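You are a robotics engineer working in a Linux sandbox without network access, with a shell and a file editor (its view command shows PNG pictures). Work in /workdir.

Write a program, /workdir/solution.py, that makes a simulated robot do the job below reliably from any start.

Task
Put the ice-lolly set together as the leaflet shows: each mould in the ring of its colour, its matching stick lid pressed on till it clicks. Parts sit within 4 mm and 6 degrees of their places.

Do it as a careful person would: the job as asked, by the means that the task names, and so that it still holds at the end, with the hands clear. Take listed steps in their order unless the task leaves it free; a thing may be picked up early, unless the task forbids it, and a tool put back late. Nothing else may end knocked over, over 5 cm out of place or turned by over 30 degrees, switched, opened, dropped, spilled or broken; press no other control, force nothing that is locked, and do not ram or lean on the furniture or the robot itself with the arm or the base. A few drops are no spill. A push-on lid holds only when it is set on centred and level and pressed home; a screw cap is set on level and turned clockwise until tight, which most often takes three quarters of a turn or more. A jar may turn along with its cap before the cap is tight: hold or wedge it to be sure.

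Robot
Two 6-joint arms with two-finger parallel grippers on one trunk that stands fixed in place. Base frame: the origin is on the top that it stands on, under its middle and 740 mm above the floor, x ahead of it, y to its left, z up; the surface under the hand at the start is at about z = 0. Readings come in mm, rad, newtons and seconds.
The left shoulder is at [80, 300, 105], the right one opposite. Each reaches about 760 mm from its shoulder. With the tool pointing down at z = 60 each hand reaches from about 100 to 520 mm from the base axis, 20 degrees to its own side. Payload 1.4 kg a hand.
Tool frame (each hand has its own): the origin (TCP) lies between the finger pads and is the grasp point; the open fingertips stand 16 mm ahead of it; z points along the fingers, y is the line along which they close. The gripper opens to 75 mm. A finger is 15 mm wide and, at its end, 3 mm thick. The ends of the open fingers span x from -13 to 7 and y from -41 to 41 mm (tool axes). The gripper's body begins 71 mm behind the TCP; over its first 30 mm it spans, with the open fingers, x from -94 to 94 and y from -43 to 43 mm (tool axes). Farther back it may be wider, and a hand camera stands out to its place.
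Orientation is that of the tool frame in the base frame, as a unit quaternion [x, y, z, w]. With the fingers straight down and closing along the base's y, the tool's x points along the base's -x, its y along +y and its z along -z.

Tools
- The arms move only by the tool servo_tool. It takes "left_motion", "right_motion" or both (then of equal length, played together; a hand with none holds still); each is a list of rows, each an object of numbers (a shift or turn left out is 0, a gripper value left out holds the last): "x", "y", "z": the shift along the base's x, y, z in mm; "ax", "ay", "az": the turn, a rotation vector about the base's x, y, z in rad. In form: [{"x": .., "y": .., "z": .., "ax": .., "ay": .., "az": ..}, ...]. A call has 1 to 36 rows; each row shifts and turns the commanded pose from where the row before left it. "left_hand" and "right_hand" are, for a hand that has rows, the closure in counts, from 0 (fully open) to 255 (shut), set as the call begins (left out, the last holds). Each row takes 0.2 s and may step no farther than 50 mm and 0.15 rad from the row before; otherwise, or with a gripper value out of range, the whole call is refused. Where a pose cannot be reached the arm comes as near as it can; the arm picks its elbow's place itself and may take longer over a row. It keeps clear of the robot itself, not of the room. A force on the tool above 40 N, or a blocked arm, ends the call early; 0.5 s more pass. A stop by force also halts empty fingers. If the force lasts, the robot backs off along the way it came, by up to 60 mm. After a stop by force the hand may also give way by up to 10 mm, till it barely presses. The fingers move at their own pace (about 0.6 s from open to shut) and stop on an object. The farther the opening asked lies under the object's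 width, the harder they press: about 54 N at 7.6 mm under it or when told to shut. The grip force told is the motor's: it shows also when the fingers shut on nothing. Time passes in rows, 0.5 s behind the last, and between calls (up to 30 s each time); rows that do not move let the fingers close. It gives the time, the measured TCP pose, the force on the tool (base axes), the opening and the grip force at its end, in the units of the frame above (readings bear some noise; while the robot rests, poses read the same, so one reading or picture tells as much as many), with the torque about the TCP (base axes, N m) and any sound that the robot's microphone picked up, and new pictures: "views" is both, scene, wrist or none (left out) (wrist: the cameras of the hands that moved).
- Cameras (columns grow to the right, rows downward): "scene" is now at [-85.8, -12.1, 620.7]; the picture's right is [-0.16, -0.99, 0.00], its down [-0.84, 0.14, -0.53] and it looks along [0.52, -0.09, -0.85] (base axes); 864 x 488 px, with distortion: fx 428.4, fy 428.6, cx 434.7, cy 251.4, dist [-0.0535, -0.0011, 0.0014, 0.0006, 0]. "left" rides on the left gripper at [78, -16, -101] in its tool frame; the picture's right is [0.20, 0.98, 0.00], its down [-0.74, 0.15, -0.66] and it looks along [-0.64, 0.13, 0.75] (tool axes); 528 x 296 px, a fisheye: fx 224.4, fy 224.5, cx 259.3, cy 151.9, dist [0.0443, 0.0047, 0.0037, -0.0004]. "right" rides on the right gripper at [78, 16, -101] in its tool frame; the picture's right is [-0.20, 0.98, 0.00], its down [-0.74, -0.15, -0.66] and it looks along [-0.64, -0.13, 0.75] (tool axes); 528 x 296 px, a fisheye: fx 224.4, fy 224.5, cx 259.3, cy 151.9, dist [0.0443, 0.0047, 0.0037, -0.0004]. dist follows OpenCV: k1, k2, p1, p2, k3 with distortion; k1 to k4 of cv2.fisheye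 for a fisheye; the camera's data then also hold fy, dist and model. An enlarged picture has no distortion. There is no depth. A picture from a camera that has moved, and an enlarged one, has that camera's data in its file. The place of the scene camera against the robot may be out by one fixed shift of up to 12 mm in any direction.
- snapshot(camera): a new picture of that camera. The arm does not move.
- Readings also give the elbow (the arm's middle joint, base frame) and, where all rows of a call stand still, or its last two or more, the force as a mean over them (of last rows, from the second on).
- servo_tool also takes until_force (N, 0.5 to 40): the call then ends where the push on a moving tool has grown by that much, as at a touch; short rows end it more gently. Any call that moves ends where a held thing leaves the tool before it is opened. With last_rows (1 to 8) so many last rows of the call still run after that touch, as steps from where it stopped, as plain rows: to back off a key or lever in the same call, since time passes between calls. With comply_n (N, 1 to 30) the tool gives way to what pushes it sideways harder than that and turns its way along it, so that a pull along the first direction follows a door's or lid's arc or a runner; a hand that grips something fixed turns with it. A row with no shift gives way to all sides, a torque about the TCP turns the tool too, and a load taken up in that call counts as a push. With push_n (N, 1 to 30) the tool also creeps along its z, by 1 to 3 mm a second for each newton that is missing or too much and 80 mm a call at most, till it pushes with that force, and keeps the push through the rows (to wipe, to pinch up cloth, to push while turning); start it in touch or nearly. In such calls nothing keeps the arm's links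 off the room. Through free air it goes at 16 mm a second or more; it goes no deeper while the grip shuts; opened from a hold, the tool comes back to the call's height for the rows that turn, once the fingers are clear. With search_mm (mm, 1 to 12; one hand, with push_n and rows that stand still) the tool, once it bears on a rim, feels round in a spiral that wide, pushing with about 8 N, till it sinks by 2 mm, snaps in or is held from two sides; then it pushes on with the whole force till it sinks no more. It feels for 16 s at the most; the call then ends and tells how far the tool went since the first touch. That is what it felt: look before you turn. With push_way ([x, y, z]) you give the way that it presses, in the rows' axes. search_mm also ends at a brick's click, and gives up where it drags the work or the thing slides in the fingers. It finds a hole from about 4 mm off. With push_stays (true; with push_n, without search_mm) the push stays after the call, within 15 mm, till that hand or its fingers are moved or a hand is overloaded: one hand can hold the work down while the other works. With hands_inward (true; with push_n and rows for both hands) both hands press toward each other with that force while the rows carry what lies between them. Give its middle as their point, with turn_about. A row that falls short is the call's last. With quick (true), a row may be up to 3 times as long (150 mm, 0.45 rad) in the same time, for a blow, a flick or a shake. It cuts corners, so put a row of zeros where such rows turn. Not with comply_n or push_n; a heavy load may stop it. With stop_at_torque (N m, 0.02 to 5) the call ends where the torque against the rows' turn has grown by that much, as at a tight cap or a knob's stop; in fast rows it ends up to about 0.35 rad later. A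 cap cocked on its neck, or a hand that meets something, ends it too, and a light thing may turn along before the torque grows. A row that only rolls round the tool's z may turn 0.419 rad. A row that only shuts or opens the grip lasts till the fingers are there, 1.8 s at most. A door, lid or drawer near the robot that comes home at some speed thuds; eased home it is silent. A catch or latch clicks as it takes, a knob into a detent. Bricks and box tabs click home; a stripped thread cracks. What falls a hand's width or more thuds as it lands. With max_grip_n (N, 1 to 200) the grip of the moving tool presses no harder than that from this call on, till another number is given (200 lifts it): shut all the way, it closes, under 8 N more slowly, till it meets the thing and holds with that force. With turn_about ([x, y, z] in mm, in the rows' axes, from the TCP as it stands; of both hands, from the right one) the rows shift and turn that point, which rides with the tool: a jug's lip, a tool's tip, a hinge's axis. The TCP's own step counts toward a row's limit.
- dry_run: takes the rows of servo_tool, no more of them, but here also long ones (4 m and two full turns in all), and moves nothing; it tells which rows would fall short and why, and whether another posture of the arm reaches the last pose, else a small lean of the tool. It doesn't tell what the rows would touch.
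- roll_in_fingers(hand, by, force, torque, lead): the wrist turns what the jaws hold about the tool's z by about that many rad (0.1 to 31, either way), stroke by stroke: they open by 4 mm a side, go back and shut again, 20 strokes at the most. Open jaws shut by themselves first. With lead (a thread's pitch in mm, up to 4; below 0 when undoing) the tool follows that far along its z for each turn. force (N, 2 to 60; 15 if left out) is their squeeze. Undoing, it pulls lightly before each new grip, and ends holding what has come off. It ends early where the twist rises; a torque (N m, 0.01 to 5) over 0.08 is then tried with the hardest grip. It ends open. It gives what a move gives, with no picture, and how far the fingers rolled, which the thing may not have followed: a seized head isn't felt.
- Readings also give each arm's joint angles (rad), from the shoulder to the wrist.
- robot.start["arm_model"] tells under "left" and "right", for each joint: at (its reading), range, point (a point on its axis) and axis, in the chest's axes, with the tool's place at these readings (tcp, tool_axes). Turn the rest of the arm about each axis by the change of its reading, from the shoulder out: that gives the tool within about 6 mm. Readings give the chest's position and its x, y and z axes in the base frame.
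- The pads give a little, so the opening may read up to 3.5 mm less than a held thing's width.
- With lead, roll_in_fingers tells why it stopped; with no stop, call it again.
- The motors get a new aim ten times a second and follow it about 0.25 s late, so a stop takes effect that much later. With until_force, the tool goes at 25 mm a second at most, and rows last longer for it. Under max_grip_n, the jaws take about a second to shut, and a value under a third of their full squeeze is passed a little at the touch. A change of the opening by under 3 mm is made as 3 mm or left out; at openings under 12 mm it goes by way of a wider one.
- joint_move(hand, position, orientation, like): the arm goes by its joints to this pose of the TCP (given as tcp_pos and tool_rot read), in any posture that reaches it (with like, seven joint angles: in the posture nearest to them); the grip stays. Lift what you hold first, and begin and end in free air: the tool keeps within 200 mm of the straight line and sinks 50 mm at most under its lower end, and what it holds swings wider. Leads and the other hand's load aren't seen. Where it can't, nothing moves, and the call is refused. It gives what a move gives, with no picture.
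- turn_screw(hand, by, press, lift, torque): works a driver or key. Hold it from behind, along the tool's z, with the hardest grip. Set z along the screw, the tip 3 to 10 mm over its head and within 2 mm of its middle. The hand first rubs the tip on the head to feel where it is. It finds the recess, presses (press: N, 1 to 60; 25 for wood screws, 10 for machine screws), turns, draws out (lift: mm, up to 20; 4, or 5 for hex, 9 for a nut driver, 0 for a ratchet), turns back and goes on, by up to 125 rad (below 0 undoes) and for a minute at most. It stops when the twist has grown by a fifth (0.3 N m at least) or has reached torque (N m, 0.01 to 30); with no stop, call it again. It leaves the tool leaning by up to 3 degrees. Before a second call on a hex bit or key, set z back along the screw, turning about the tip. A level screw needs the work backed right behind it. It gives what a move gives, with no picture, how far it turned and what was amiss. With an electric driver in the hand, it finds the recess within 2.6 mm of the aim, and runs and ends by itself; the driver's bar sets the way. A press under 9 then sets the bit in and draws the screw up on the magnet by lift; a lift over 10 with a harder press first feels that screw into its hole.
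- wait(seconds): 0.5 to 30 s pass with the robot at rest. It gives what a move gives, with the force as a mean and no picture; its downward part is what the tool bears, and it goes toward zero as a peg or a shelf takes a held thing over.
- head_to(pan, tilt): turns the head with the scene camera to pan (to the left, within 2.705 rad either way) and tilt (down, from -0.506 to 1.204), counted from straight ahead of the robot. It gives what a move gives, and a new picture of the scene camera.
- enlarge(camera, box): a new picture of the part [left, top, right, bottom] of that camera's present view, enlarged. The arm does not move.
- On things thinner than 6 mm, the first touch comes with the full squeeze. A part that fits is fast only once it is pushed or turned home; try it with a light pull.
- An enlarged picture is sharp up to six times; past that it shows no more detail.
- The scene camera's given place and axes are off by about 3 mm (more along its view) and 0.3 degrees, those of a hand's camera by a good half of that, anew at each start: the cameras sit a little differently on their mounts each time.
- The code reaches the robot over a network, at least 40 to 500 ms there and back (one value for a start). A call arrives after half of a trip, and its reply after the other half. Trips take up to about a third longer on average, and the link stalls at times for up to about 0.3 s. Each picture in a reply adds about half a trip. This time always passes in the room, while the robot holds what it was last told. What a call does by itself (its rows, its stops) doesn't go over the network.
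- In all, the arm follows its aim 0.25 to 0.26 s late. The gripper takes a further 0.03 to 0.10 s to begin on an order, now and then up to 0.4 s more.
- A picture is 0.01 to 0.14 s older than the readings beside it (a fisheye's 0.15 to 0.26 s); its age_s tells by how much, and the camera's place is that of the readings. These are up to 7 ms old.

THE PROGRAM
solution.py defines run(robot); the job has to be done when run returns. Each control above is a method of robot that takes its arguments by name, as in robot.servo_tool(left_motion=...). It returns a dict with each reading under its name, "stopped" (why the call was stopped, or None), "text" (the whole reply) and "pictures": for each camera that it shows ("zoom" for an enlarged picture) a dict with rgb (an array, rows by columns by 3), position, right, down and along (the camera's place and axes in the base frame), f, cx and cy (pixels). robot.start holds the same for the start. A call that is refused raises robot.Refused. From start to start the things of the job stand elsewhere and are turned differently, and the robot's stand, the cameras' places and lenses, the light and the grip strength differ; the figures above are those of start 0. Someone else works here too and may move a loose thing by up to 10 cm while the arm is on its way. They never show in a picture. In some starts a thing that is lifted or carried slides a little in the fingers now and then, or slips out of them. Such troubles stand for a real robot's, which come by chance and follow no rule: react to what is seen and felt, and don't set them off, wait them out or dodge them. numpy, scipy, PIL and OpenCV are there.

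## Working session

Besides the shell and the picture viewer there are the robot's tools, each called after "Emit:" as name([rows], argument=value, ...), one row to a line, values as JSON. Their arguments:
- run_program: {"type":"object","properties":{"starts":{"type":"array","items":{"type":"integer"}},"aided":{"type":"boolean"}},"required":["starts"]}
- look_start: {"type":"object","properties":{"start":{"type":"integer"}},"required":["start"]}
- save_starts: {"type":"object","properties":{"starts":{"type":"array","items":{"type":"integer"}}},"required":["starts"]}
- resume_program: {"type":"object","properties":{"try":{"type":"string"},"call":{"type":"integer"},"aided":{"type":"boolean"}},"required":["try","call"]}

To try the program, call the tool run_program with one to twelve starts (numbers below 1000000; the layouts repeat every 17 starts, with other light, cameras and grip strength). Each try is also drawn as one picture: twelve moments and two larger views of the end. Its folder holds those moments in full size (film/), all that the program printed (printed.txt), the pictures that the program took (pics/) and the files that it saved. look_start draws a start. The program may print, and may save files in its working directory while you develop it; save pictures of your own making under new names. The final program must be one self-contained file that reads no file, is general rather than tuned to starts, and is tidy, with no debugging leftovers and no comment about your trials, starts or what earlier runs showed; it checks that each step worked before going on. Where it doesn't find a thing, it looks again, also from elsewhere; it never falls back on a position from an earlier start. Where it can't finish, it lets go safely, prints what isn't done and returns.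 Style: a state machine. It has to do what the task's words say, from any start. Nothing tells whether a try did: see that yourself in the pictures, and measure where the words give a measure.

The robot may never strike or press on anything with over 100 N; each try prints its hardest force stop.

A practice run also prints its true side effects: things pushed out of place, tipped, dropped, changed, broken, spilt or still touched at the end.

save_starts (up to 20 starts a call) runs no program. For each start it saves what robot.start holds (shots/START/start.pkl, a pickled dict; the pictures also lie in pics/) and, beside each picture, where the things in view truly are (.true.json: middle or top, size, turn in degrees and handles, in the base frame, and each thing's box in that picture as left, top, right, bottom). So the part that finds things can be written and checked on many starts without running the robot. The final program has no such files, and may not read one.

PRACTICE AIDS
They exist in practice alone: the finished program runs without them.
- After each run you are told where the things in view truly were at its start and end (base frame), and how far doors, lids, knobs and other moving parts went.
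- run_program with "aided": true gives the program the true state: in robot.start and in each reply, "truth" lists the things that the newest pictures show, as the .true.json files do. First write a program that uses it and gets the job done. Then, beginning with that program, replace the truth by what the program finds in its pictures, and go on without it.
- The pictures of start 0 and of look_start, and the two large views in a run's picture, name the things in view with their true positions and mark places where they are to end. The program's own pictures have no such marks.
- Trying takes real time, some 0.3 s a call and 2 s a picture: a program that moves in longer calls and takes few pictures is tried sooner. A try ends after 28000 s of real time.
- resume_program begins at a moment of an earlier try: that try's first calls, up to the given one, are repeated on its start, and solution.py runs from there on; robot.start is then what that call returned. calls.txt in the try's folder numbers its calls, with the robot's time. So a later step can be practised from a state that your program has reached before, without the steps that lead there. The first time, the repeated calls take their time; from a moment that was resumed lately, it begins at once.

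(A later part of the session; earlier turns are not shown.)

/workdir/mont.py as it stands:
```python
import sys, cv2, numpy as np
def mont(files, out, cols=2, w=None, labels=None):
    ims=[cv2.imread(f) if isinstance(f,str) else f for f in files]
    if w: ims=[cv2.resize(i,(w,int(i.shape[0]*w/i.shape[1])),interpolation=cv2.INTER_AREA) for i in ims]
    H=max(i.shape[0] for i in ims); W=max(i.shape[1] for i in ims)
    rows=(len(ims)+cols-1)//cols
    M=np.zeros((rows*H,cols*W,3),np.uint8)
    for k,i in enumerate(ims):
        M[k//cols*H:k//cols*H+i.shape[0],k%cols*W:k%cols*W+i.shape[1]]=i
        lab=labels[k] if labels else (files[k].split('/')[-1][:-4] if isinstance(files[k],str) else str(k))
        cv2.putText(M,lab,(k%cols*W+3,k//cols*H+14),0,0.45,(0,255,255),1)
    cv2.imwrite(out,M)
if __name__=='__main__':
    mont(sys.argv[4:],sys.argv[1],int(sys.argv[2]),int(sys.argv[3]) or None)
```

```bash
cd /workdir && cat src/p5_arm.py; cat src/p2_shapes.py
```

```text
# ---------------------------------------------------------------------------
# An arm. Its joint readings are off by some degrees, so it is calibrated from
# its own camera's pictures. Joint vectors are readings; poses are true ones.
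# ---------------------------------------------------------------------------

class Trouble(Exception):
    """A step did not go as planned."""


OPEN = 75.0
MISHAPS = ("out of reach", "leant on")

# Slices of a finger: place along the tool's z, reach along its -x, thickness.
FINGER = ((14.5, 9, 3), (7, 13, 4.4), (0, 17, 5.5), (-10, 25, 8), (-20, 33, 11), (-31, 43, 16), (-45, 58, 23),
          (-64, 94, 29))

# Spheres round the links: frame, centre, radius.
LINKS = ([(1, (0, 0, z), 52) for z in (140, 200, 264)] + [(2, (-60, 0, z), 50) for z in (15, 60, 125, 190, 245)]
         + [(3, (0, 0, 60), 45), (3, (-64, 0, WRIST), 44)])
UPPER_LINK = Box((-31, -40, -31), (31, 40, UPPER_ARM))
PEDESTAL = Round([(80, 38), (0, 38)])

# How stiffly the motors hold the joints (N mm a rad).
STIFFNESS = np.array([300.0, 300.0, 300.0, 15.0, 15.0, 15.0]) * 1000
JOINT_AXES = (2, 1, 1, 1, 0, 2)

# How far friction makes each joint trail its command, and the tool (shift, turn).
FRICTION = np.array([2.0, 5.0, 3.0, 10.0, 10.0, 8.0]) / 1000
TRAIL = np.repeat([2.0, 0.008], 3)

# Expected errors of the six joints, of the base (shift, turn) and of the camera's mount (shift, turn).
ERROR_SPREAD = np.r_[np.repeat([0.015, 0.045], 3), 9.0, 9.0, 4.0, np.repeat([0.003, 1.0, 0.003], 3)]


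def gripper_spheres(hand):
    """Spheres round the shut gripper: x, y, z, radius and the side to which each moves as it opens."""
    y = 18 if hand == "right" else -18
    return np.array([(x, side * thick / 2, z, thick / 2, side) for z, back, thick in FINGER
                     for x in np.linspace(thick / 2 - back, 7 - thick / 2, 4) for side in (-1, 1)]
                    + [corner for side in (-1, 1) for corner in ((-90, side * 25, -64, 4, side), (-90, side * 42, -82, 4, 0))]
                    + [(x, y, -89, 17, 0) for x in (-80, -55, -30, -5) for y in (-33, 0, 33)]
                    + [(-44, 0, z, 36, 0) for z in (-115, -145, -175)]
                    + [(x, y * x / 86, -122, 15, 0) for x in (5, 30, 55)] + [(86, y, -113, 24, 0)])


class Arm:
    def __init__(self, robot, hand):
        self.robot, self.hand = robot, hand
        self.read(robot.start)
        self.target, self.lead, self.aim = self.q, np.zeros(6), forward(hand, self.q)
        self.lens = robot.start["pictures"][hand]
        self.white = white_of(self.lens["rgb"])
        self.mount = inv(self.aim) @ camera_pose(self.lens)
        self.gripper = gripper_spheres(hand)
        self.opening, self.clicks, self.came_by = OPEN, 0, []
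        self.error, self.marks = np.zeros(18), []

    def read(self, reply):
        self.q = joints_from_reading(self.hand, reply[f"{self.hand}_joint angles"])
        self.gap = reply[f"{self.hand}_finger_gap"]
        self.force = np.array(reply[f"{self.hand}_ft_force"])

    def base(self):
        return shifted(turned(HERE, self.error[9:12], ARM_BASE[self.hand]), self.error[6:9])

    def tool(self, q=None):
        return self.base() @ forward(self.hand, (self.q if q is None else q) + self.error[:6])

    def mount_fix(self):
        return shifted(turned(HERE, self.error[15:], self.mount[:3, 3]), self.error[12:15])

    def camera(self, q=None):
        return self.tool(q) @ self.mount_fix() @ self.mount

    def solve(self, T):
        """Joint readings for tool poses, and how far (rad) they stay inside their ranges."""
        q, room = inverse(self.hand, inv(self.base()) @ T)
        q = q - self.error[:6]
        return q, np.minimum(room, np.minimum(q - JOINT_LOW, JOINT_HIGH - q).min(-1))

    def gripper_points(self, opening):
        return self.gripper[:, :3] + np.multiply.outer(opening, self.gripper[:, 4] / 2)[..., None] * EY

    def frames(self, q):
        """The frames of the links. The error of the base belongs to the hand's readings, not to the shoulder."""
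        frames = link_frames(self.hand, q + self.error[:6])
        return frames[:2] + [self.base() @ frame for frame in frames[2:]]

    def spheres(self, q, opening):
        """Centres and radii of the spheres round the links and the gripper, and the frames of the links."""
        frames = self.frames(q)
        links = np.stack([frames[k][..., :3, :] @ (*centre, 1) for k, centre, _ in LINKS], -2)
        centres = np.concatenate([links, apply(frames[-1], self.gripper_points(opening))], -2)
        return centres, np.r_[[radius for _, _, radius in LINKS], self.gripper[:, 3]], frames

    def members(self):
        """The arm as an obstacle to the other one."""
        centres, radii, _ = self.spheres(self.q, OPEN)
        blocks = [*zip(centres[:len(LINKS)], radii), *((apply(self.tool(), (0, 0, z)), 100) for z in (-130, -60))]
        blocks.append((ARM_BASE[self.hand] + 70 * EZ, 70))
        return [(None, Round([(r, r), (-r, r)]), pose(centre)) for centre, r in blocks]

    # Moving

    def run(self, path, **options):
        """Plays a list of joint vectors, one a row, and tells why it stopped early, if it did."""
        for first in range(0, len(path), 36):
            rows = []
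            for T in forward(self.hand, np.array(path[first:first + 36])):
                aim = stepped(T, self.lead)
                rows.append(dict(zip(("x", "y", "z", "ax", "ay", "az"), step_between(self.aim, aim).tolist())))
                self.aim = aim
            reply = self.robot.servo_tool(**{f"{self.hand}_motion": rows}, **options)
            self.read(reply)
            self.clicks += any(line.startswith("heard") and ("snap" in line or "click" in line)
                               for line in reply["text"].splitlines())
            stop = reply["stopped"] or next((words for words in MISHAPS if words in reply["text"]), None)
            if stop:
                self.target, self.lead, self.aim = self.q, np.zeros(6), forward(self.hand, self.q)
                return stop
        self.target = path[-1]
        return None

    def move(self, path, **options):
        stop = self.run(path, **options)
        if stop:
            raise Trouble(f"the {self.hand} arm was stopped: {stop}")

    def sweep(self, corners):
        """Moves along straight lines between joint vectors, slowing down at each."""
        path, start, self.lead = [], self.target, self.lead - np.clip(self.lead, -TRAIL, TRAIL)
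        for end in corners:
            fine = forward(self.hand, np.linspace(start, end, 31))
            effort = np.maximum(norm(np.diff(fine[:, :3, 3], axis=0)) / 44, norm(rotvec(fine[1:] @ inv(fine[:-1]))) / 0.135)
            effort = np.r_[0, np.cumsum(np.maximum(effort, np.abs(end - start).max() / 30 / 0.15) + 1e-9)]
            t = np.linspace(0, 1, 2 + int(1.55 * effort[-1]))[1:]
            shares = np.interp(t - np.sin(2 * np.pi * t) / (4 * np.pi), effort / effort[-1], np.linspace(0, 1, 31))
            path += list(start + shares[:, None] * (end - start))
            start = end
        self.came_by = [self.target] + path
        self.move(path + [path[-1]] * 2)
        self.came_by = []

    def retreat(self):
        """Goes back a little along a sweep that was stopped."""
        way, self.came_by = self.came_by, []
        if way:
            self.sweep([way[max(0, np.argmin(norm(np.array(way) - self.q)) - 3)]])

    def glide(self, *poses, step=5.0, touch=None):
        """Moves slowly along straight lines through tool poses, since the soft wrist strays from them at speed.

        With touch (N), it ends where it meets that force, and tells if it did.
        """
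        path = [self.target]
        for end in poses:
            start = self.tool(path[-1])
            distance, angle = apart(start, end)
            count = 1 + int(max(distance, 100 * angle) / step)
            q, room = self.solve(blend(start, end, np.arange(1, count + 1) / count))
            if room.min() < -0.01:
                raise Trouble(f"the {self.hand} arm cannot reach that far")
            path += list(q)
        rows = list(path[1:] + FRICTION * np.tanh(np.diff(path, axis=0) / 0.002))
        stop = self.run(rows + [rows[-1], path[-1]], **({"until_force": touch} if touch else {}))
        if stop and "as was asked" not in stop:
            raise Trouble(f"the {self.hand} arm was stopped: {stop}")
        return bool(stop)

    def miss(self):
        """The shift and turn that are missing to the target."""
        return step_between(forward(self.hand, self.q), forward(self.hand, self.target))

    def settle(self, tolerance=1.3):
        """Leads the command past the target until the soft joints have arrived."""
        for _ in range(3):
            distance, angle = norm(self.miss().reshape(2, 3))
            if max(distance, 110 * angle) < tolerance:
                break
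            if distance > 14:
                raise Trouble(f"the {self.hand} hand is caught on something")
            self.lead = self.lead + 0.8 * self.miss()
            self.move([self.target] * 2)

    def strain(self, q, point, force):
        """How far the joints' commands must lie beyond the joints for the tool to push with that force."""
        torques = [np.sum(np.cross(point - frame[..., :3, 3], force) * frame[..., :3, axis], -1)
                   for frame, axis in zip(self.frames(q), JOINT_AXES)]
        return np.stack(torques, -1) / STIFFNESS

    def push(self, point, before, after):
        """Changes evenly the force with which the tool pushes down at a point."""
        rest = self.target
        start, end = (rest + self.strain(rest, point, -force * EZ) for force in (before, after))
        self.move(list(np.linspace(start, end, 2 + int(np.abs(end - start).sum() / 0.06))[1:]) + [end] * 2)
        self.target = rest

    def set_fingers(self, opening):
        self.opening = min(opening, OPEN)
        self.move([self.target] * 4, **{f"{self.hand}_hand": int(round(255 * (1 - self.opening / OPEN)))})

    # Looking

    def view_of(self, picture):
        return View(picture, self.white, self.tool() @ self.mount_fix() @ inv(forward(self.hand, self.q)) @ camera_pose(picture))

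    def look(self):
        return self.view_of(self.robot.snapshot(camera=self.hand)["pictures"][self.hand])

    def look_closely(self, points):
        """An enlarged view of the part of the picture that holds the points."""
        lens = View(self.lens, self.white, self.camera())
        pixels = lens.project(points)
        half = np.clip(np.ptp(pixels, axis=0).max() / 2 + 8, 44, 130)
        middle = np.clip((pixels.min(0) + pixels.max(0)) / 2, half, lens.size - half)
        box = [int(n) for n in np.r_[middle - half, middle + half]]
        return self.view_of(self.robot.enlarge(camera=self.hand, box=box)["pictures"]["zoom"])

    def learn(self, view, things, doubt):
        """Calibrates on the coloured things in a view, and tells how far (mm) they were from where expected."""
        members = [member for thing in things if thing.sure for member in thing.placed() if member[0] in COLOURS]
        eye, expected = pose(view.T[:3, 3]), view.T
        scales = [scale for scale in (45, 35, 25, 18, 12, 8, 5, 3, 2, 1.5, 1, 1) if scale < 1.2 * doubt]
        fit = fit_body([(colour, shape, inv(eye) @ T) for colour, shape, T in members], eye,
                       outlines_near(members, view, 1.5 * doubt), doubt * np.repeat([0.4, 0.002], 3), scales)
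        view.T = eye @ inv(fit.T) @ expected
        to_tool, misses = inv(self.tool() @ self.mount_fix()) @ expected @ inv(view.T), []
        for colour, shape, T in members:
            outlines = outlines_near([(colour, shape, T)], view, 5, [m for m in members if m[2] is not T])
            fit = fit_body([(colour, shape, HERE)], T, outlines, (4, 4, 4, 1e-3, 1e-3, 1e-3), (3, 2, 1, 0.7, 0.5))
            if fit.count >= 20 and fit.share > 0.5 and norm(fit.doubt()[:3]) < 3:
                middle = shape.height.mean() * EZ
                self.marks.append((self.q, apply(to_tool @ fit.T, middle), apply(T, middle)))
                ray = unit(apply(expected @ inv(view.T) @ fit.T, middle) - expected[:3, 3])
                misses.append(norm(np.cross(ray, apply(T, middle) - expected[:3, 3])))
        if misses:
            self.calibrate()
        view.T = self.camera()
        return float(np.median(misses)) if len(misses) >= 3 else np.inf

    def calibrate(self):
        q, seen, known = (np.array(column) for column in zip(*self.marks))
        sight = seen - self.mount[:3, 3]
        ray, depth_noise = unit(sight), 1.0 + 0.025 * norm(sight)

        def misfit(error):
            self.error = error
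            miss = apply(inv(self.tool(q) @ self.mount_fix()), known[:, None])[:, 0] - seen
            along = np.sum(miss * ray, 1)
            miss = np.c_[(miss - along[:, None] * ray) / 1.5, along / depth_noise]
            return np.r_[(miss / (1 + norm(miss)[:, None] ** 2 / 2) ** 0.25).ravel(), error / ERROR_SPREAD]

        self.error = least_squares(misfit, self.error, x_scale=ERROR_SPREAD, max_nfev=25).x


# ---------------------------------------------------------------------------
# Shapes. Each tells its distance from points, its distance from rays and the
# corners of its convex pieces.
# ---------------------------------------------------------------------------

COARSE_TURNS = np.linspace(0, np.pi, 19)
FINE_TURNS = np.linspace(-1, 1, 11) * np.pi / 22


class Round:
    """A union of convex pieces about the z axis, each a list of circles (height, radius) from the top down."""

    def __init__(self, *pieces):
        self.pieces = [np.array(piece, float) for piece in pieces]
        self.height, self.radius = np.vstack(self.pieces).T
        sizes = [len(piece) for piece in pieces]
        self.first = np.cumsum([0] + sizes[:-1])
        self.piece_of = np.repeat(np.arange(len(sizes)), sizes)
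        self.solid = min(sizes) > 1

    def corners(self, T, count=32):
        a = np.linspace(0, 2 * np.pi, count, endpoint=False)
        return [apply(T, np.stack([np.outer(p[:, 1], np.cos(a)), np.outer(p[:, 1], np.sin(a)),
                                   np.outer(p[:, 0], 1 + 0 * a)], -1).reshape(-1, 3)) for p in self.pieces]

    def lowest(self, T):
        """The lowest point of the shape at a pose."""
        down = unit(T[2, 2] * T[:3, 2] - EZ) * (abs(T[2, 2]) < 0.99999)
        points = T[:3, 3] + self.height[:, None] * T[:3, 2] + self.radius[:, None] * down
        return points[points[:, 2].argmin()]

    def skin(self, spacing):
        """Points spread over the surface."""
        points = []
        for piece in self.pieces:
            for z in np.linspace(piece[0, 0], piece[-1, 0], 2 + int((piece[0, 0] - piece[-1, 0]) / spacing)):
                r = np.interp(-z, -piece[:, 0], piece[:, 1])
                a = np.linspace(0, 2 * np.pi, 3 + int(2 * np.pi * r / spacing), endpoint=False)
                points.append(np.c_[r * np.cos(a), r * np.sin(a), z + 0 * a])
        return np.vstack(points)

    def distance(self, points):
        r, z = np.hypot(points[..., 0], points[..., 1]), points[..., 2]
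        out = []
        for piece in self.pieces:
            side = r - np.interp(-z, -piece[:, 0], piece[:, 1])
            end = np.maximum(z - piece[0, 0], piece[-1, 0] - z)
            out.append(np.hypot(np.maximum(side, 0), np.maximum(end, 0)) + np.minimum(np.maximum(side, end), 0))
        return np.min(out, 0)

    def ray_gap(self, T, outline):
        """For each ray: its signed distance from the silhouette, the normal and the nearest point."""
        o, d, axis, origin = outline.origin, outline.ray, T[:3, 2], T[:3, 3]
        rows = np.arange(len(d))
        cosine = d @ axis
        sine = np.sqrt(np.maximum(1 - cosine ** 2, 1e-12))
        e1 = (axis - cosine[:, None] * d) / sine[:, None]
        u = np.sum((o - origin) * e1, 1)
        across = o - origin - u[:, None] * e1 - np.sum((o - origin) * d, 1)[:, None] * d
        v, e2 = norm(across), unit(across)

        def gaps(turns):
            c, s = np.cos(turns), np.sin(turns)
            reach = ((sine[:, None] * c)[..., None] * self.height
                     + np.hypot(cosine[:, None] * c, s)[..., None] * self.radius)
            return (u[:, None] * c + v[:, None] * s)[..., None] - reach

        coarse = np.minimum.reduceat(gaps(COARSE_TURNS[None]), self.first, axis=2)
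        piece = coarse.max(1).argmin(1)
        turns = COARSE_TURNS[coarse[rows, :, piece].argmax(1)][:, None] + FINE_TURNS
        fine = np.where((self.piece_of == piece[:, None])[:, None], gaps(turns), np.inf)
        best = fine.min(2).argmax(1)
        circle = fine[rows, best].argmin(1)
        turn = turns[rows, best][:, None]
        normal = np.cos(turn) * e1 + np.sin(turn) * e2
        on_rim = (origin + self.height[circle, None] * axis
                  + self.radius[circle, None] * unit(normal - (normal @ axis)[:, None] * axis))
        side = np.cross(axis, normal)
        slant = np.sum(d * side, 1)
        depth = (np.sum((origin - o) * side, 1) * slant + 0.02 * np.sum((on_rim - o) * d, 1)) / (slant ** 2 + 0.02)
        return fine[rows, best, circle], normal, o + depth[:, None] * d


class Box:
    """A box between two corners, with holes (x, y, radius) along z."""

    solid = True

    def __init__(self, low, high, holes=()):
        self.low, self.high, self.holes = np.array(low, float), np.array(high, float), holes
        self.middle, self.half = (self.low + self.high) / 2, (self.high - self.low) / 2

    def corners(self, T, count=None):
        return [apply(T, list(product(*zip(self.low, self.high))))]

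    def skin(self, spacing):
        points = np.array(list(product(*(np.linspace(a, b, 2 + int((b - a) / spacing))
                                         for a, b in zip(self.low, self.high)))))
        return points[self.distance(points) < 0.1]

    def distance(self, points):
        beyond = np.abs(points - self.middle) - self.half
        out = norm(np.maximum(beyond, 0)) + np.minimum(beyond.max(-1), 0)
        for x, y, radius in self.holes:
            out = np.maximum(out, radius - np.hypot(points[..., 0] - x, points[..., 1] - y))
        return out

    def ray_gap(self, T, outline):
        o, d = apply(inv(T), outline.origin) - self.middle, outline.ray @ T[:3, :3]
        rows = np.arange(len(d))
        normals = unit(np.cross(d[:, None], np.eye(3)))
        normals *= np.sign(np.sum(normals * o[:, None], -1, keepdims=True))
        gaps = np.sum(normals * o[:, None], -1) - np.abs(normals) @ self.half
        edge = gaps.argmax(1)
        normal, flat = normals[rows, edge], d * (1 - np.eye(3)[edge])
        depth = np.sum((np.sign(normal) * self.half - o) * flat, 1) / (np.sum(flat * flat, 1) + 1e-9)
        return gaps[rows, edge], normal @ T[:3, :3].T, outline.origin + depth[:, None] * outline.ray

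    def ray_hit(self, T, origin, rays):
        """How far each ray runs until it meets the box."""
        o, d = apply(inv(T), origin), rays @ T[:3, :3] + 1e-9
        a, b = (self.low - o) / d, (self.high - o) / d
        enter, leave = np.minimum(a, b).max(-1), np.maximum(a, b).min(-1)
        return np.where((enter < leave) & (enter > 0), enter, np.inf)


# ---------------------------------------------------------------------------
# The things on the table, each a list of members (colour, shape, pose).
# A mould's origin is the middle of its mouth and a lid's the middle of its
# disc's underside, so the two agree on a closed mould. The plate's origin is
# the middle of its upper face; its large hole and the stand's thick pin are at +x.
# ---------------------------------------------------------------------------

HERE = np.eye(4)
MOULD = Round([(0, 21), (-14, 21)], [(-14, 18), (-57, 18), (-85, 11.5)])
LID = Round([(36, 4), (34.8, 6.8), (32, 8), (4, 8)], [(4, 20.5), (3, 21.5), (0, 21.5)],
            [(0, 15.5), (-6, 15.5), (-8, 13.5)], [(-8, 4), (-49, 4), (-52, 1.5)])
SHAPES = {"mould": MOULD, "lid": LID, "closed mould": Round(*LID.pieces[:2], *MOULD.pieces)}
KINDS = ("mould", "lid")
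RINGS = {"yellow": (64, 46), "orange": (0, 46), "red": (-64, 46),
         "purple": (64, -46), "blue": (0, -46), "green": (-64, -46)}
COLOURS = tuple(RINGS)
PIN_X, PIN_TOP, PLATE_TOP, MOULD_TOP = 104.0, 68.0, 56.0, 97.0
PIN_RADII = (4.0, 7.0)
LID_HOLES = [(x, y, 15) for x in (47, 122) for y in (-80, 0, 80)]
BOARD_TOP, LID_RACK_TOP = 8.0, 64.0


def board_with_rack(near, far, top, holes):
    boxes = [Box((-155, -140, 0), (155, 140, 8)), Box((near, -120, top - 6), (far, 120, top), holes),
             Box((near, -120, 8), (far, -114, top)), Box((near, 114, 8), (far, 120, top))]
    return [("teal", box, HERE) for box in boxes]


MODELS = {
    "plate": [(None, Box((-118, -76, -6), (118, 76, 0), [xy + (19,) for xy in RINGS.values()]), HERE),
              (None, Box((-26, -4, 0), (26, 4, 28)), HERE)]
    + [(colour, Round([(0, 27)]), pose(xy + (0,))) for colour, xy in RINGS.items()],
    "stand": [("steel", Box((-120, -78, 4), (120, 78, 12)), HERE)]
    + [(None, Round([(50, 11), (12, 11)], [(PIN_TOP, r), (50, r)]), pose((x, 0, 0)))
       for x, r in zip((-PIN_X, PIN_X), PIN_RADII)],
    "mould rack": board_with_rack(-80, 75, 44, [(x, y, 19) for x in (-45, 40) for y in (-80, 0, 80)]),
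    "lid rack": board_with_rack(17.5, 152, LID_RACK_TOP, LID_HOLES),
    "leaflet": [(None, Box((0, -211, 0), (6, 211, 299)), spin(1, rad(30)))],
    "basket": [(None, Box((-155, -76, 0), (155, 76, 92)), HERE), (None, Box((-140, -60, 0), (140, 76, 138)), HERE)],
    "table": [(None, Box((-850, 0, -50), (0, 1220, 0)), HERE), (None, Box((0, -50, 0), (50, 1220, 900)), HERE),
              (None, Box((-1400, -50, 0), (0, 0, 900)), HERE)],
    "robot": [(None, Round([(40, 56), (0, 56)], [(560, 34), (40, 34)]), pose((7, 0, 0)))]
    + [(None, Box((-36, -101, 0), (36, 101, 4)), pose(base)) for base in ARM_BASE.values()],
}


class Thing:
    def __init__(self, kind, T, colour=None):
        self.kind, self.colour, self.T = kind, colour, T
        self.name = f"{colour} {kind}" if colour else kind
        self.shape = SHAPES.get(kind)
        self.members = [(colour, self.shape, HERE)] if self.shape else MODELS[kind]
        self.sure = True        # its pose has been measured
        self.seated = False     # it is in its place in the set
        self.cleared = False    # it can still be taken once the set is built

    def placed(self, T=None):
        T = self.T if T is None else T
        return [(colour, shape, T @ local) for colour, shape, local in self.members]

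    def skin(self, spacing=9.0):
        return np.vstack([apply(local, shape.skin(spacing)) for _, shape, local in self.members if shape.solid])

    def middle(self, T=None):
        height = (self.shape.height.min() + self.shape.height.max()) / 2 if self.shape else 0.0
        return apply(self.T if T is None else T, height * EZ)


class Obstacles:
    """Solid members that spheres have to keep clear of."""

    def __init__(self, members):
        self.solids = []
        for _, shape, T in members:
            if shape.solid:
                corners = np.vstack(shape.corners(T, 12))
                self.solids.append((shape, inv(T), corners.min(0) - 1, corners.max(0) + 1))

    def clearance(self, centres, radii, enough):
        """The least gap of each set of spheres (the last but one axis), counted up to enough."""
        points = centres.reshape(-1, 3)
        radii = np.broadcast_to(radii, centres.shape[:-1]).ravel()
        gap = np.full(len(points), float(enough))
        if len(points):
            low, high = (points.T - radii - enough).copy(), (points.T + radii + enough).copy()
            least, most = low.min(1), high.max(1)
            for shape, to_local, a, b in self.solids:
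                if np.all(least < b) and np.all(most > a):
                    near = np.flatnonzero((low[2] < b[2]) & (low[1] < b[1]) & (high[1] > a[1])
                                          & (low[0] < b[0]) & (high[0] > a[0]))
                    if len(near):
                        gap[near] = np.minimum(gap[near], shape.distance(apply(to_local, points[near])) - radii[near])
        return gap.reshape(centres.shape[:-1]).min(-1)
```

```bash
cd /workdir && ls runs/030_start13 | grep -v fit | head -80 | tr '\n' ' '; grep -n "rake\|approach\|RAKE" runs/030_start13/log.txt | cut -c1-220 | head -50; ls runs/030_start13/pics | wc -l
```

```text
calls.txt cases.pkl film film.png log.txt pics printed.txt solution.py state_100_choose.pkl state_121_choose.pkl state_147_choose.pkl state_169_choose.pkl state_200_choose.pkl state_224_choose.pkl state_249_choose.pkl state_252_choose.pkl state_274_choose.pkl state_288_seat_lid.pkl state_297_press.pkl state_305_choose.pkl state_318_seat_lid.pkl state_326_press.pkl state_334_choose.pkl state_338_choose.pkl state_342_choose.pkl state_362_choose.pkl state_365_choose.pkl state_386_choose.pkl state_389_choose.pkl state_408_choose.pkl state_411_choose.pkl state_431_choose.pkl state_435_choose.pkl state_456_choose.pkl state_476_choose.pkl state_489_seat_lid.pkl state_499_press.pkl state_507_choose.pkl state_50_choose.pkl state_538_choose.pkl state_558_choose.pkl state_571_seat_lid.pkl state_581_press.pkl state_589_choose.pkl state_610_choose.pkl state_623_seat_lid.pkl state_632_press.pkl state_641_choose.pkl state_72_choose.pkl state_83_seat_plate.pkl track.txt 51:> approach blue mould call 54
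52:   #55 t169.1 r approach 15 {'until_force': 12} off [-1.6  0.  -0.6] 0.5d F [0.3, -0.9, 0.1] gap 62.0
86:> approach plate call 76
87:   #77 t219.4 r approach 15 {'until_force': 12} off [-1.7 -0.1 -1.3] 0.4d F [0.4, -0.2, -0.3] gap 28.0
127:> approach yellow mould call 104
128:   #105 t270.6 l approach 15 {'until_force': 12} off [-1.  -0.3 -0.6] 0.1d F [1.8, -0.6, 0.0] gap 75.0
162:> approach orange mould call 125
163:   #126 t316.3 l approach 15 {'until_force': 12} off [-2.4  1.8 -1.4] 0.3d F [2.1, -0.4, 0.4] gap 74.0
203:> approach red mould call 151
204:   #152 t363.8 l approach 15 {'until_force': 12} off [-0.1 -0.9 -0.4] 0.8d F [0.8, 0.4, -0.1] gap 74.6
237:> approach purple mould call 173
238:   #174 t406.9 l approach 15 {'until_force': 12} off [-1.4  0.6 -0. ] 1.1d F [1.2, 0.8, 0.2] gap 73.9
285:> approach blue mould call 204
286:   #205 t464.9 r approach 17 {'until_force': 12} off [ 0.3  2.2 -4.6] 1.0d F [-0.5, 1.5, 0.1] gap 74.5
324:> approach green mould call 228
325:   #229 t514.6 l approach 15 {'until_force': 12} off [-1.3 -0.6 -0.7] 1.0d F [1.4, 0.1, -0.1] gap 67.4
370:> approach orange lid call 257
371:   #258 t580.9 r approach 15 {'until_force': 12} off [ 0.3  0.6 -2.4] 1.1d F [-0.5, 0.1, 0.9] gap 57.4
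404:> approach orange lid call 279
405:   #280 t631.0 r approach 17 {'until_force': 12} off [-3.9 -1.5 -2.3] 1.1d F [-1.1, -0.6, -1.1] gap 30.0
450:> approach red lid call 309
451:   #310 t690.8 r approach 15 {'until_force': 12} off [-0.5  2.5 -4.4] 0.9d F [1.5, -0.2, 0.8] gap 42.1
489:  PLAN yellow lid [ 417.2 -324.9   32.1] t113 right w45 lean -95 r11.9 to RAKE ways at [ -2.5 -35.5 -12.7] z [0.8, -0.03, -0.6] [[-44, 2, 33]] [[-42, 42, 0], [-86, 44, 33]] cpu 13.5
497:  PLAN yellow lid [ 420.8 -325.8   31.4] t112 right w28 lean -88 r14.1 to RAKE ways at [ -6.  -39.6  -5.3] z [0.67, 0.17, -0.72] [[-37, -9, 40]] [[-60, 0, 0], [-97, -9, 40]] cpu 14.2
505:  PLAN yellow lid [ 429.2 -320.9   27.2] t113 right w8 lean -109 r14.0 to RAKE ways at [-12.3 -33.1  11.2] z [0.72, -0.24, -0.65] [[-40, 13, 36]] [[-42, 42, 0], [-82, 56, 36]] cpu 14.6
512:> approach yellow lid call 346
513:   #347 t799.2 r approach 16 {'until_force': 12} off [-0.2  2.2 -4.3] 0.5d F [-0.1, 0.3, 0.1] gap 7.1
517:> rake yellow lid call 350
518:   #351 t806.2 r rake 15 {'until_force': 12} off [-0.   1.7 -0.1] 1.1d F [0.0, -1.3, 0.1] gap 7.1
519:   #352 t809.5 r rake 13  off [-1.1  1.5  0.1] 1.2d F [-1.3, -1.4, 0.3] gap 7.1
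530:  PLAN yellow lid [ 423.5 -327.6   33.3] t112 left w70 lean -91 r12.5 to RAKE ways at [-41.3 -15.4 -25. ] z [0.95, -0.28, -0.15] [[-52, 15, 8]] [[-60, 0, 0], [-34, 14, 0], [-57, 21, 4]] cpu 13.6
537:> approach yellow lid call 369
539:   #370 t854.7 l approach 14 {'until_force': 12} off [-1.2 -1.2  1.8] 0.9d F [0.1, -0.8, 1.1] gap 71.0
543:> rake yellow lid call 373
544:   #374 t861.6 l rake 15 {'until_force': 12} off [ 1.4  2.6 -9.4] 1.1d F [1.1, -2.8, -0.1] gap 71.0
545:   #375 t865.3 l rake 15  off [ 0.5  2.2 -8. ] 1.1d F [0.8, -2.2, -0.6] gap 71.0
557:  PLAN yellow lid [ 427.9 -326.6   30.9] t112 right w70 lean 82 r13.3 to RAKE ways at [-43.2  -6.8 -25.1] z [0.79, 0.01, -0.62] [[-43, 0, 34]] [[-60, 0, 0], [-103, 0, 34]] cpu 13.7
564:> approach yellow lid call 393
565:   #394 t912.6 r approach 15 {'until_force': 12} off [-0.2  1.6 -4.8] 0.9d F [-1.2, 0.9, 0.0] gap 70.0
568:> rake yellow lid call 396
569:   #397 t918.6 r rake 15 {'until_force': 12} off [0.3 1.3 4.4] 1.0d F [-1.1, -0.5, -0.2] gap 70.0
570:   #398 t921.8 r rake 13  off [1.3 1.7 4.3] 1.0d F [0.2, -0.5, -0.4] gap 70.0
581:  PLAN yellow lid [ 428.7 -327.4   31. ] t112 right w44 lean -88 r15.0 to RAKE ways at [-39.2  -9.5  -1.6] z [0.83, -0.12, -0.55] [[-45, 7, 30]] [[-42, 42, 0], [-88, 49, 30]] cpu 14.6
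589:> approach yellow lid call 416
590:   #417 t971.6 r approach 14 {'until_force': 12} off [-0.6  0.8 -3.7] 0.7d F [-0.4, 0.0, 0.3] gap 43.0
593:> rake yellow lid call 419
594:   #420 t977.5 r rake 15 {'until_force': 12} off [0.7 2.4 1.6] 0.8d F [-1.3, 0.2, -0.5] gap 43.0
595:   #421 t981.0 r rake 14  off [1.2 0.7 2.2] 0.4d F [0.0, 0.5, 0.2] gap 43.0
600:  PLAN yellow lid [ 429.2 -328.1   32.1] t113 left w27 lean 97 r12.4 to RAKE ways at [-28.4 -20.5 -18.8] z [0.74, -0.64, -0.21] [[-55, 48, 16]] [[-60, 0, 0], [-40, 23, 0], [-59, 39, 5]] cpu 13.1
608:  PLAN yellow lid [ 431.9 -332.8   30.6] t112 left w5 lean 103 r14.6 to RAKE ways at [  1.4 -35.4 -11.4] z [0.67, -0.66, -0.35] [[-37, 36, 19]] [[-60, 0, 0], [-39, 21, 0], [-56, 38, 9]] cpu 14.7
480
```

```bash
cd /workdir && ls runs/030_start13/pics | grep -E "^(34[0-9]|39[0-3]|36[6-9])" | grep png | tr '\n' ' '; python3 mont.py v/m.png 2 640 runs/030_start13/pics/000_scene.png runs/030_start13/pics/33[3-4]*.png runs/030_start13/pics/392*.png runs/030_start13/pics/393*.png runs/030_start13/pics/368*.png runs/030_start13/pics/369*.png
```

```text
341_zoom.png 342_scene.png 345_right.png 346_zoom.png [ WARN:0@0.019] global loadsave.cpp:275 findDecoder imread_('runs/030_start13/pics/33[3-4]*.png'): can't open/read file: check file path/integrity
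[ WARN:0@0.019] global loadsave.cpp:275 findDecoder imread_('runs/030_start13/pics/392*.png'): can't open/read file: check file path/integrity
[ WARN:0@0.019] global loadsave.cpp:275 findDecoder imread_('runs/030_start13/pics/393*.png'): can't open/read file: check file path/integrity
[ WARN:0@0.019] global loadsave.cpp:275 findDecoder imread_('runs/030_start13/pics/368*.png'): can't open/read file: check file path/integrity
[ WARN:0@0.019] global loadsave.cpp:275 findDecoder imread_('runs/030_start13/pics/369*.png'): can't open/read file: check file path/integrity
Traceback (most recent call last):
  File "/workdir/mont.py", line 14, in <module>
    mont(sys.argv[4:],sys.argv[1],int(sys.argv[2]),int(sys.argv[3]) or None)
    ~~~~^^^^^^^^^^^^^^^^^^^^^^^^^^^^^^^^^^^^^^^^^^^^^^^^^^^^^^^^^^^^^^^^^^^^
  File "/workdir/mont.py", line 4, in mont
    if w: ims=[cv2.resize(i,(w,int(i.shape[0]*w/i.shape[1])),interpolation=cv2.INTER_AREA) for i in ims]
                                   ^^^^^^^
AttributeError: 'NoneType' object has no attribute 'shape'
```

View /workdir/v/m.png

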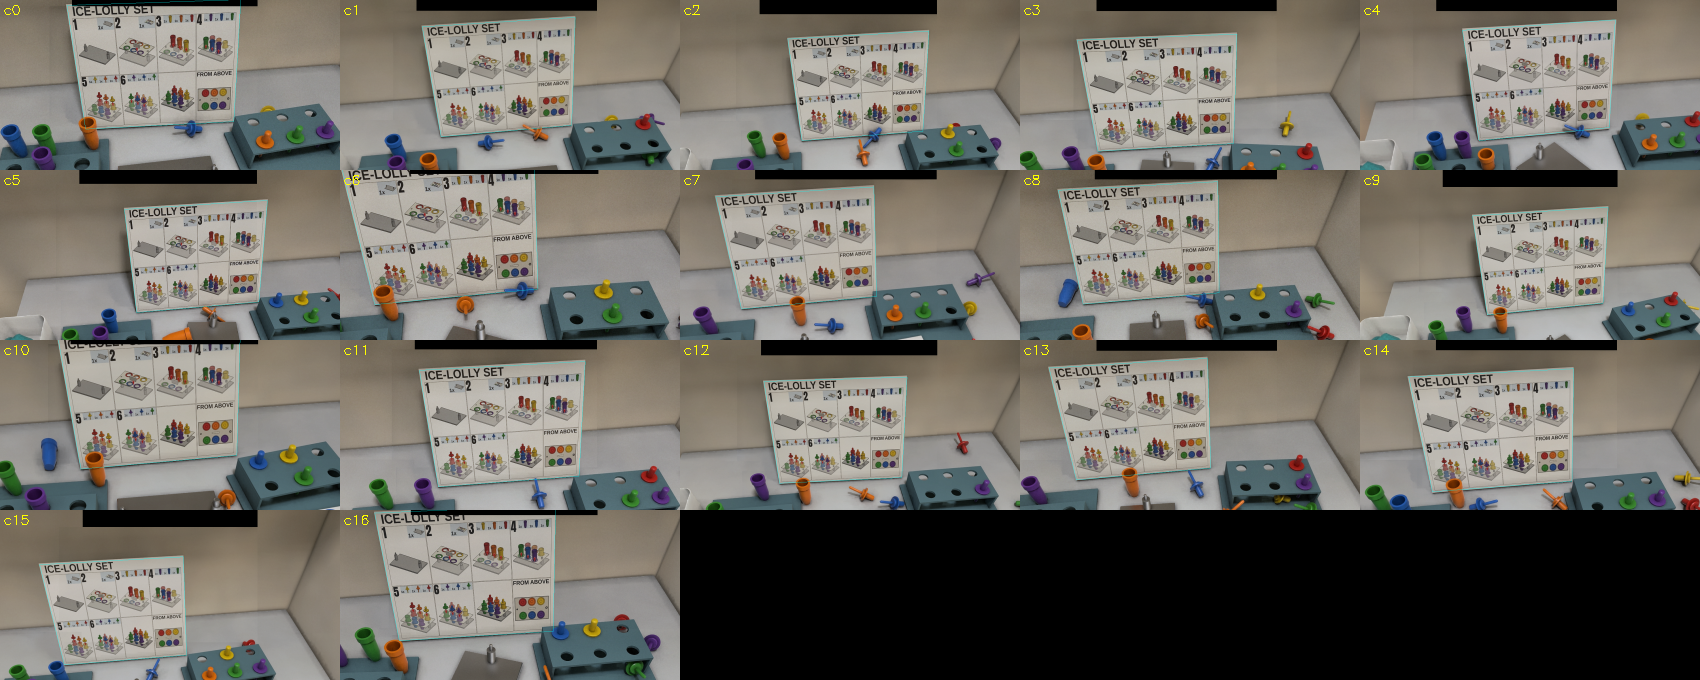

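```bash
cd /workdir && grep -n "fit.*yellow lid" runs/030_start13/log.txt | cut -c1-190 | head -20; ls runs/030_start13/pics | grep png | sed -n '115,175p' | tr '\n' ' '
```

```text
495:  fit104 reach[0] yellow lid at [ 418.9 -333.    28.4] t112.5 moved [ 3.5 -0.8 -0.6] 1.5d n=169 share=0.79 | vs truth [ 2.8 -1.8 -0.6] t112
503:  fit106 reach[0] yellow lid at [ 427.6 -328.2   24.1] t112.5 moved [ 8.7  4.8 -4.3] 2.0d n=96 share=0.46 | vs truth [11.2  3.1 -4.8] t112
511:  fit108 reach[0] yellow lid at [ 422.1 -331.7   25.7] t112.5 moved [-5.5 -3.6  1.6] 0.5d n=101 share=0.46 | vs truth [ 5.8 -0.5 -3.3] t112
536:  fit111 reach[0] yellow lid at [ 419.8 -333.9   27.6] t111.8 moved [-1.3  0.8 -2.8] 0.4d n=107 share=0.50 | vs truth [ 2.2 -2.8 -1.4] t112
563:  fit114 reach[0] yellow lid at [ 426.6 -336.    28.1] t112.5 moved [ 2.5 -3.   0.2] 2.7d n=67 share=0.41 | vs truth [ 2.  -1.4 -0.9] t112
588:  fit117 reach[0] yellow lid at [ 425.7 -335.2   29.6] t112.3 moved [ 0.3 -1.2  1.6] 0.4d n=76 share=0.47 | vs truth [ 1.1 -0.6  0.6] t112
606:  fit119 reach[0] yellow lid at [ 427.3 -338.6   27.6] t111.8 moved [ 2.6 -4.7 -1.4] 0.9d n=114 share=0.51 | vs truth [ 2.9 -4.8 -1.4] t112
614:  fit121 reach[0] yellow lid at [ 428.4 -338.6   27.9] t111.6 moved [1.1 0.  0.3] 0.3d n=102 share=0.61 | vs truth [ 3.9 -4.7 -1.1] t112
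635:  fit123 reach[0] yellow lid at [ 427.2 -336.7   29. ] t112.0 moved [ 0.5 -0.7  0. ] 0.8d n=85 share=0.47 | vs truth [ 1.  -0.9  0.1] t112
380_right.png 381_zoom.png 384_right.png 385_zoom.png 394_zoom.png 395_zoom.png 396_zoom.png 397_zoom.png 398_zoom.png 399_zoom.png 400_zoom.png 401_zoom.png 402_zoom.png 404_left.png 405_zoom.png 408_left.png 409_zoom.png 419_zoom.png 420_zoom.png 421_zoom.png 422_zoom.png 423_zoom.png 424_zoom.png 425_zoom.png 426_zoom.png 427_zoom.png 429_right.png 430_zoom.png 434_right.png 435_zoom.png 442_zoom.png 443_zoom.png 444_zoom.png 445_zoom.png 446_zoom.png 447_zoom.png 448_zoom.png 449_zoom.png 450_zoom.png 452_right.png 453_zoom.png 458_right.png 459_zoom.png 466_zoom.png 467_zoom.png 468_zoom.png 469_zoom.png 470_zoom.png 471_zoom.png 472_zoom.png 473_zoom.png 474_zoom.png 478_left.png 479_zoom.png 482_left.png 483_zoom.png 492_zoom.png 493_zoom.png 494_zoom.png 495_zoom.png 496_zoom.png 
```

```bash
cd /workdir && R=runs/030_start13; python3 mont.py v/m.png 3 480 $R/pics/000_scene.png $R/pics/342_scene.png $R/pics/429_right.png $R/fit104.jpg $R/fit106.jpg $R/fit108.jpg
```

```text
(no output)
```

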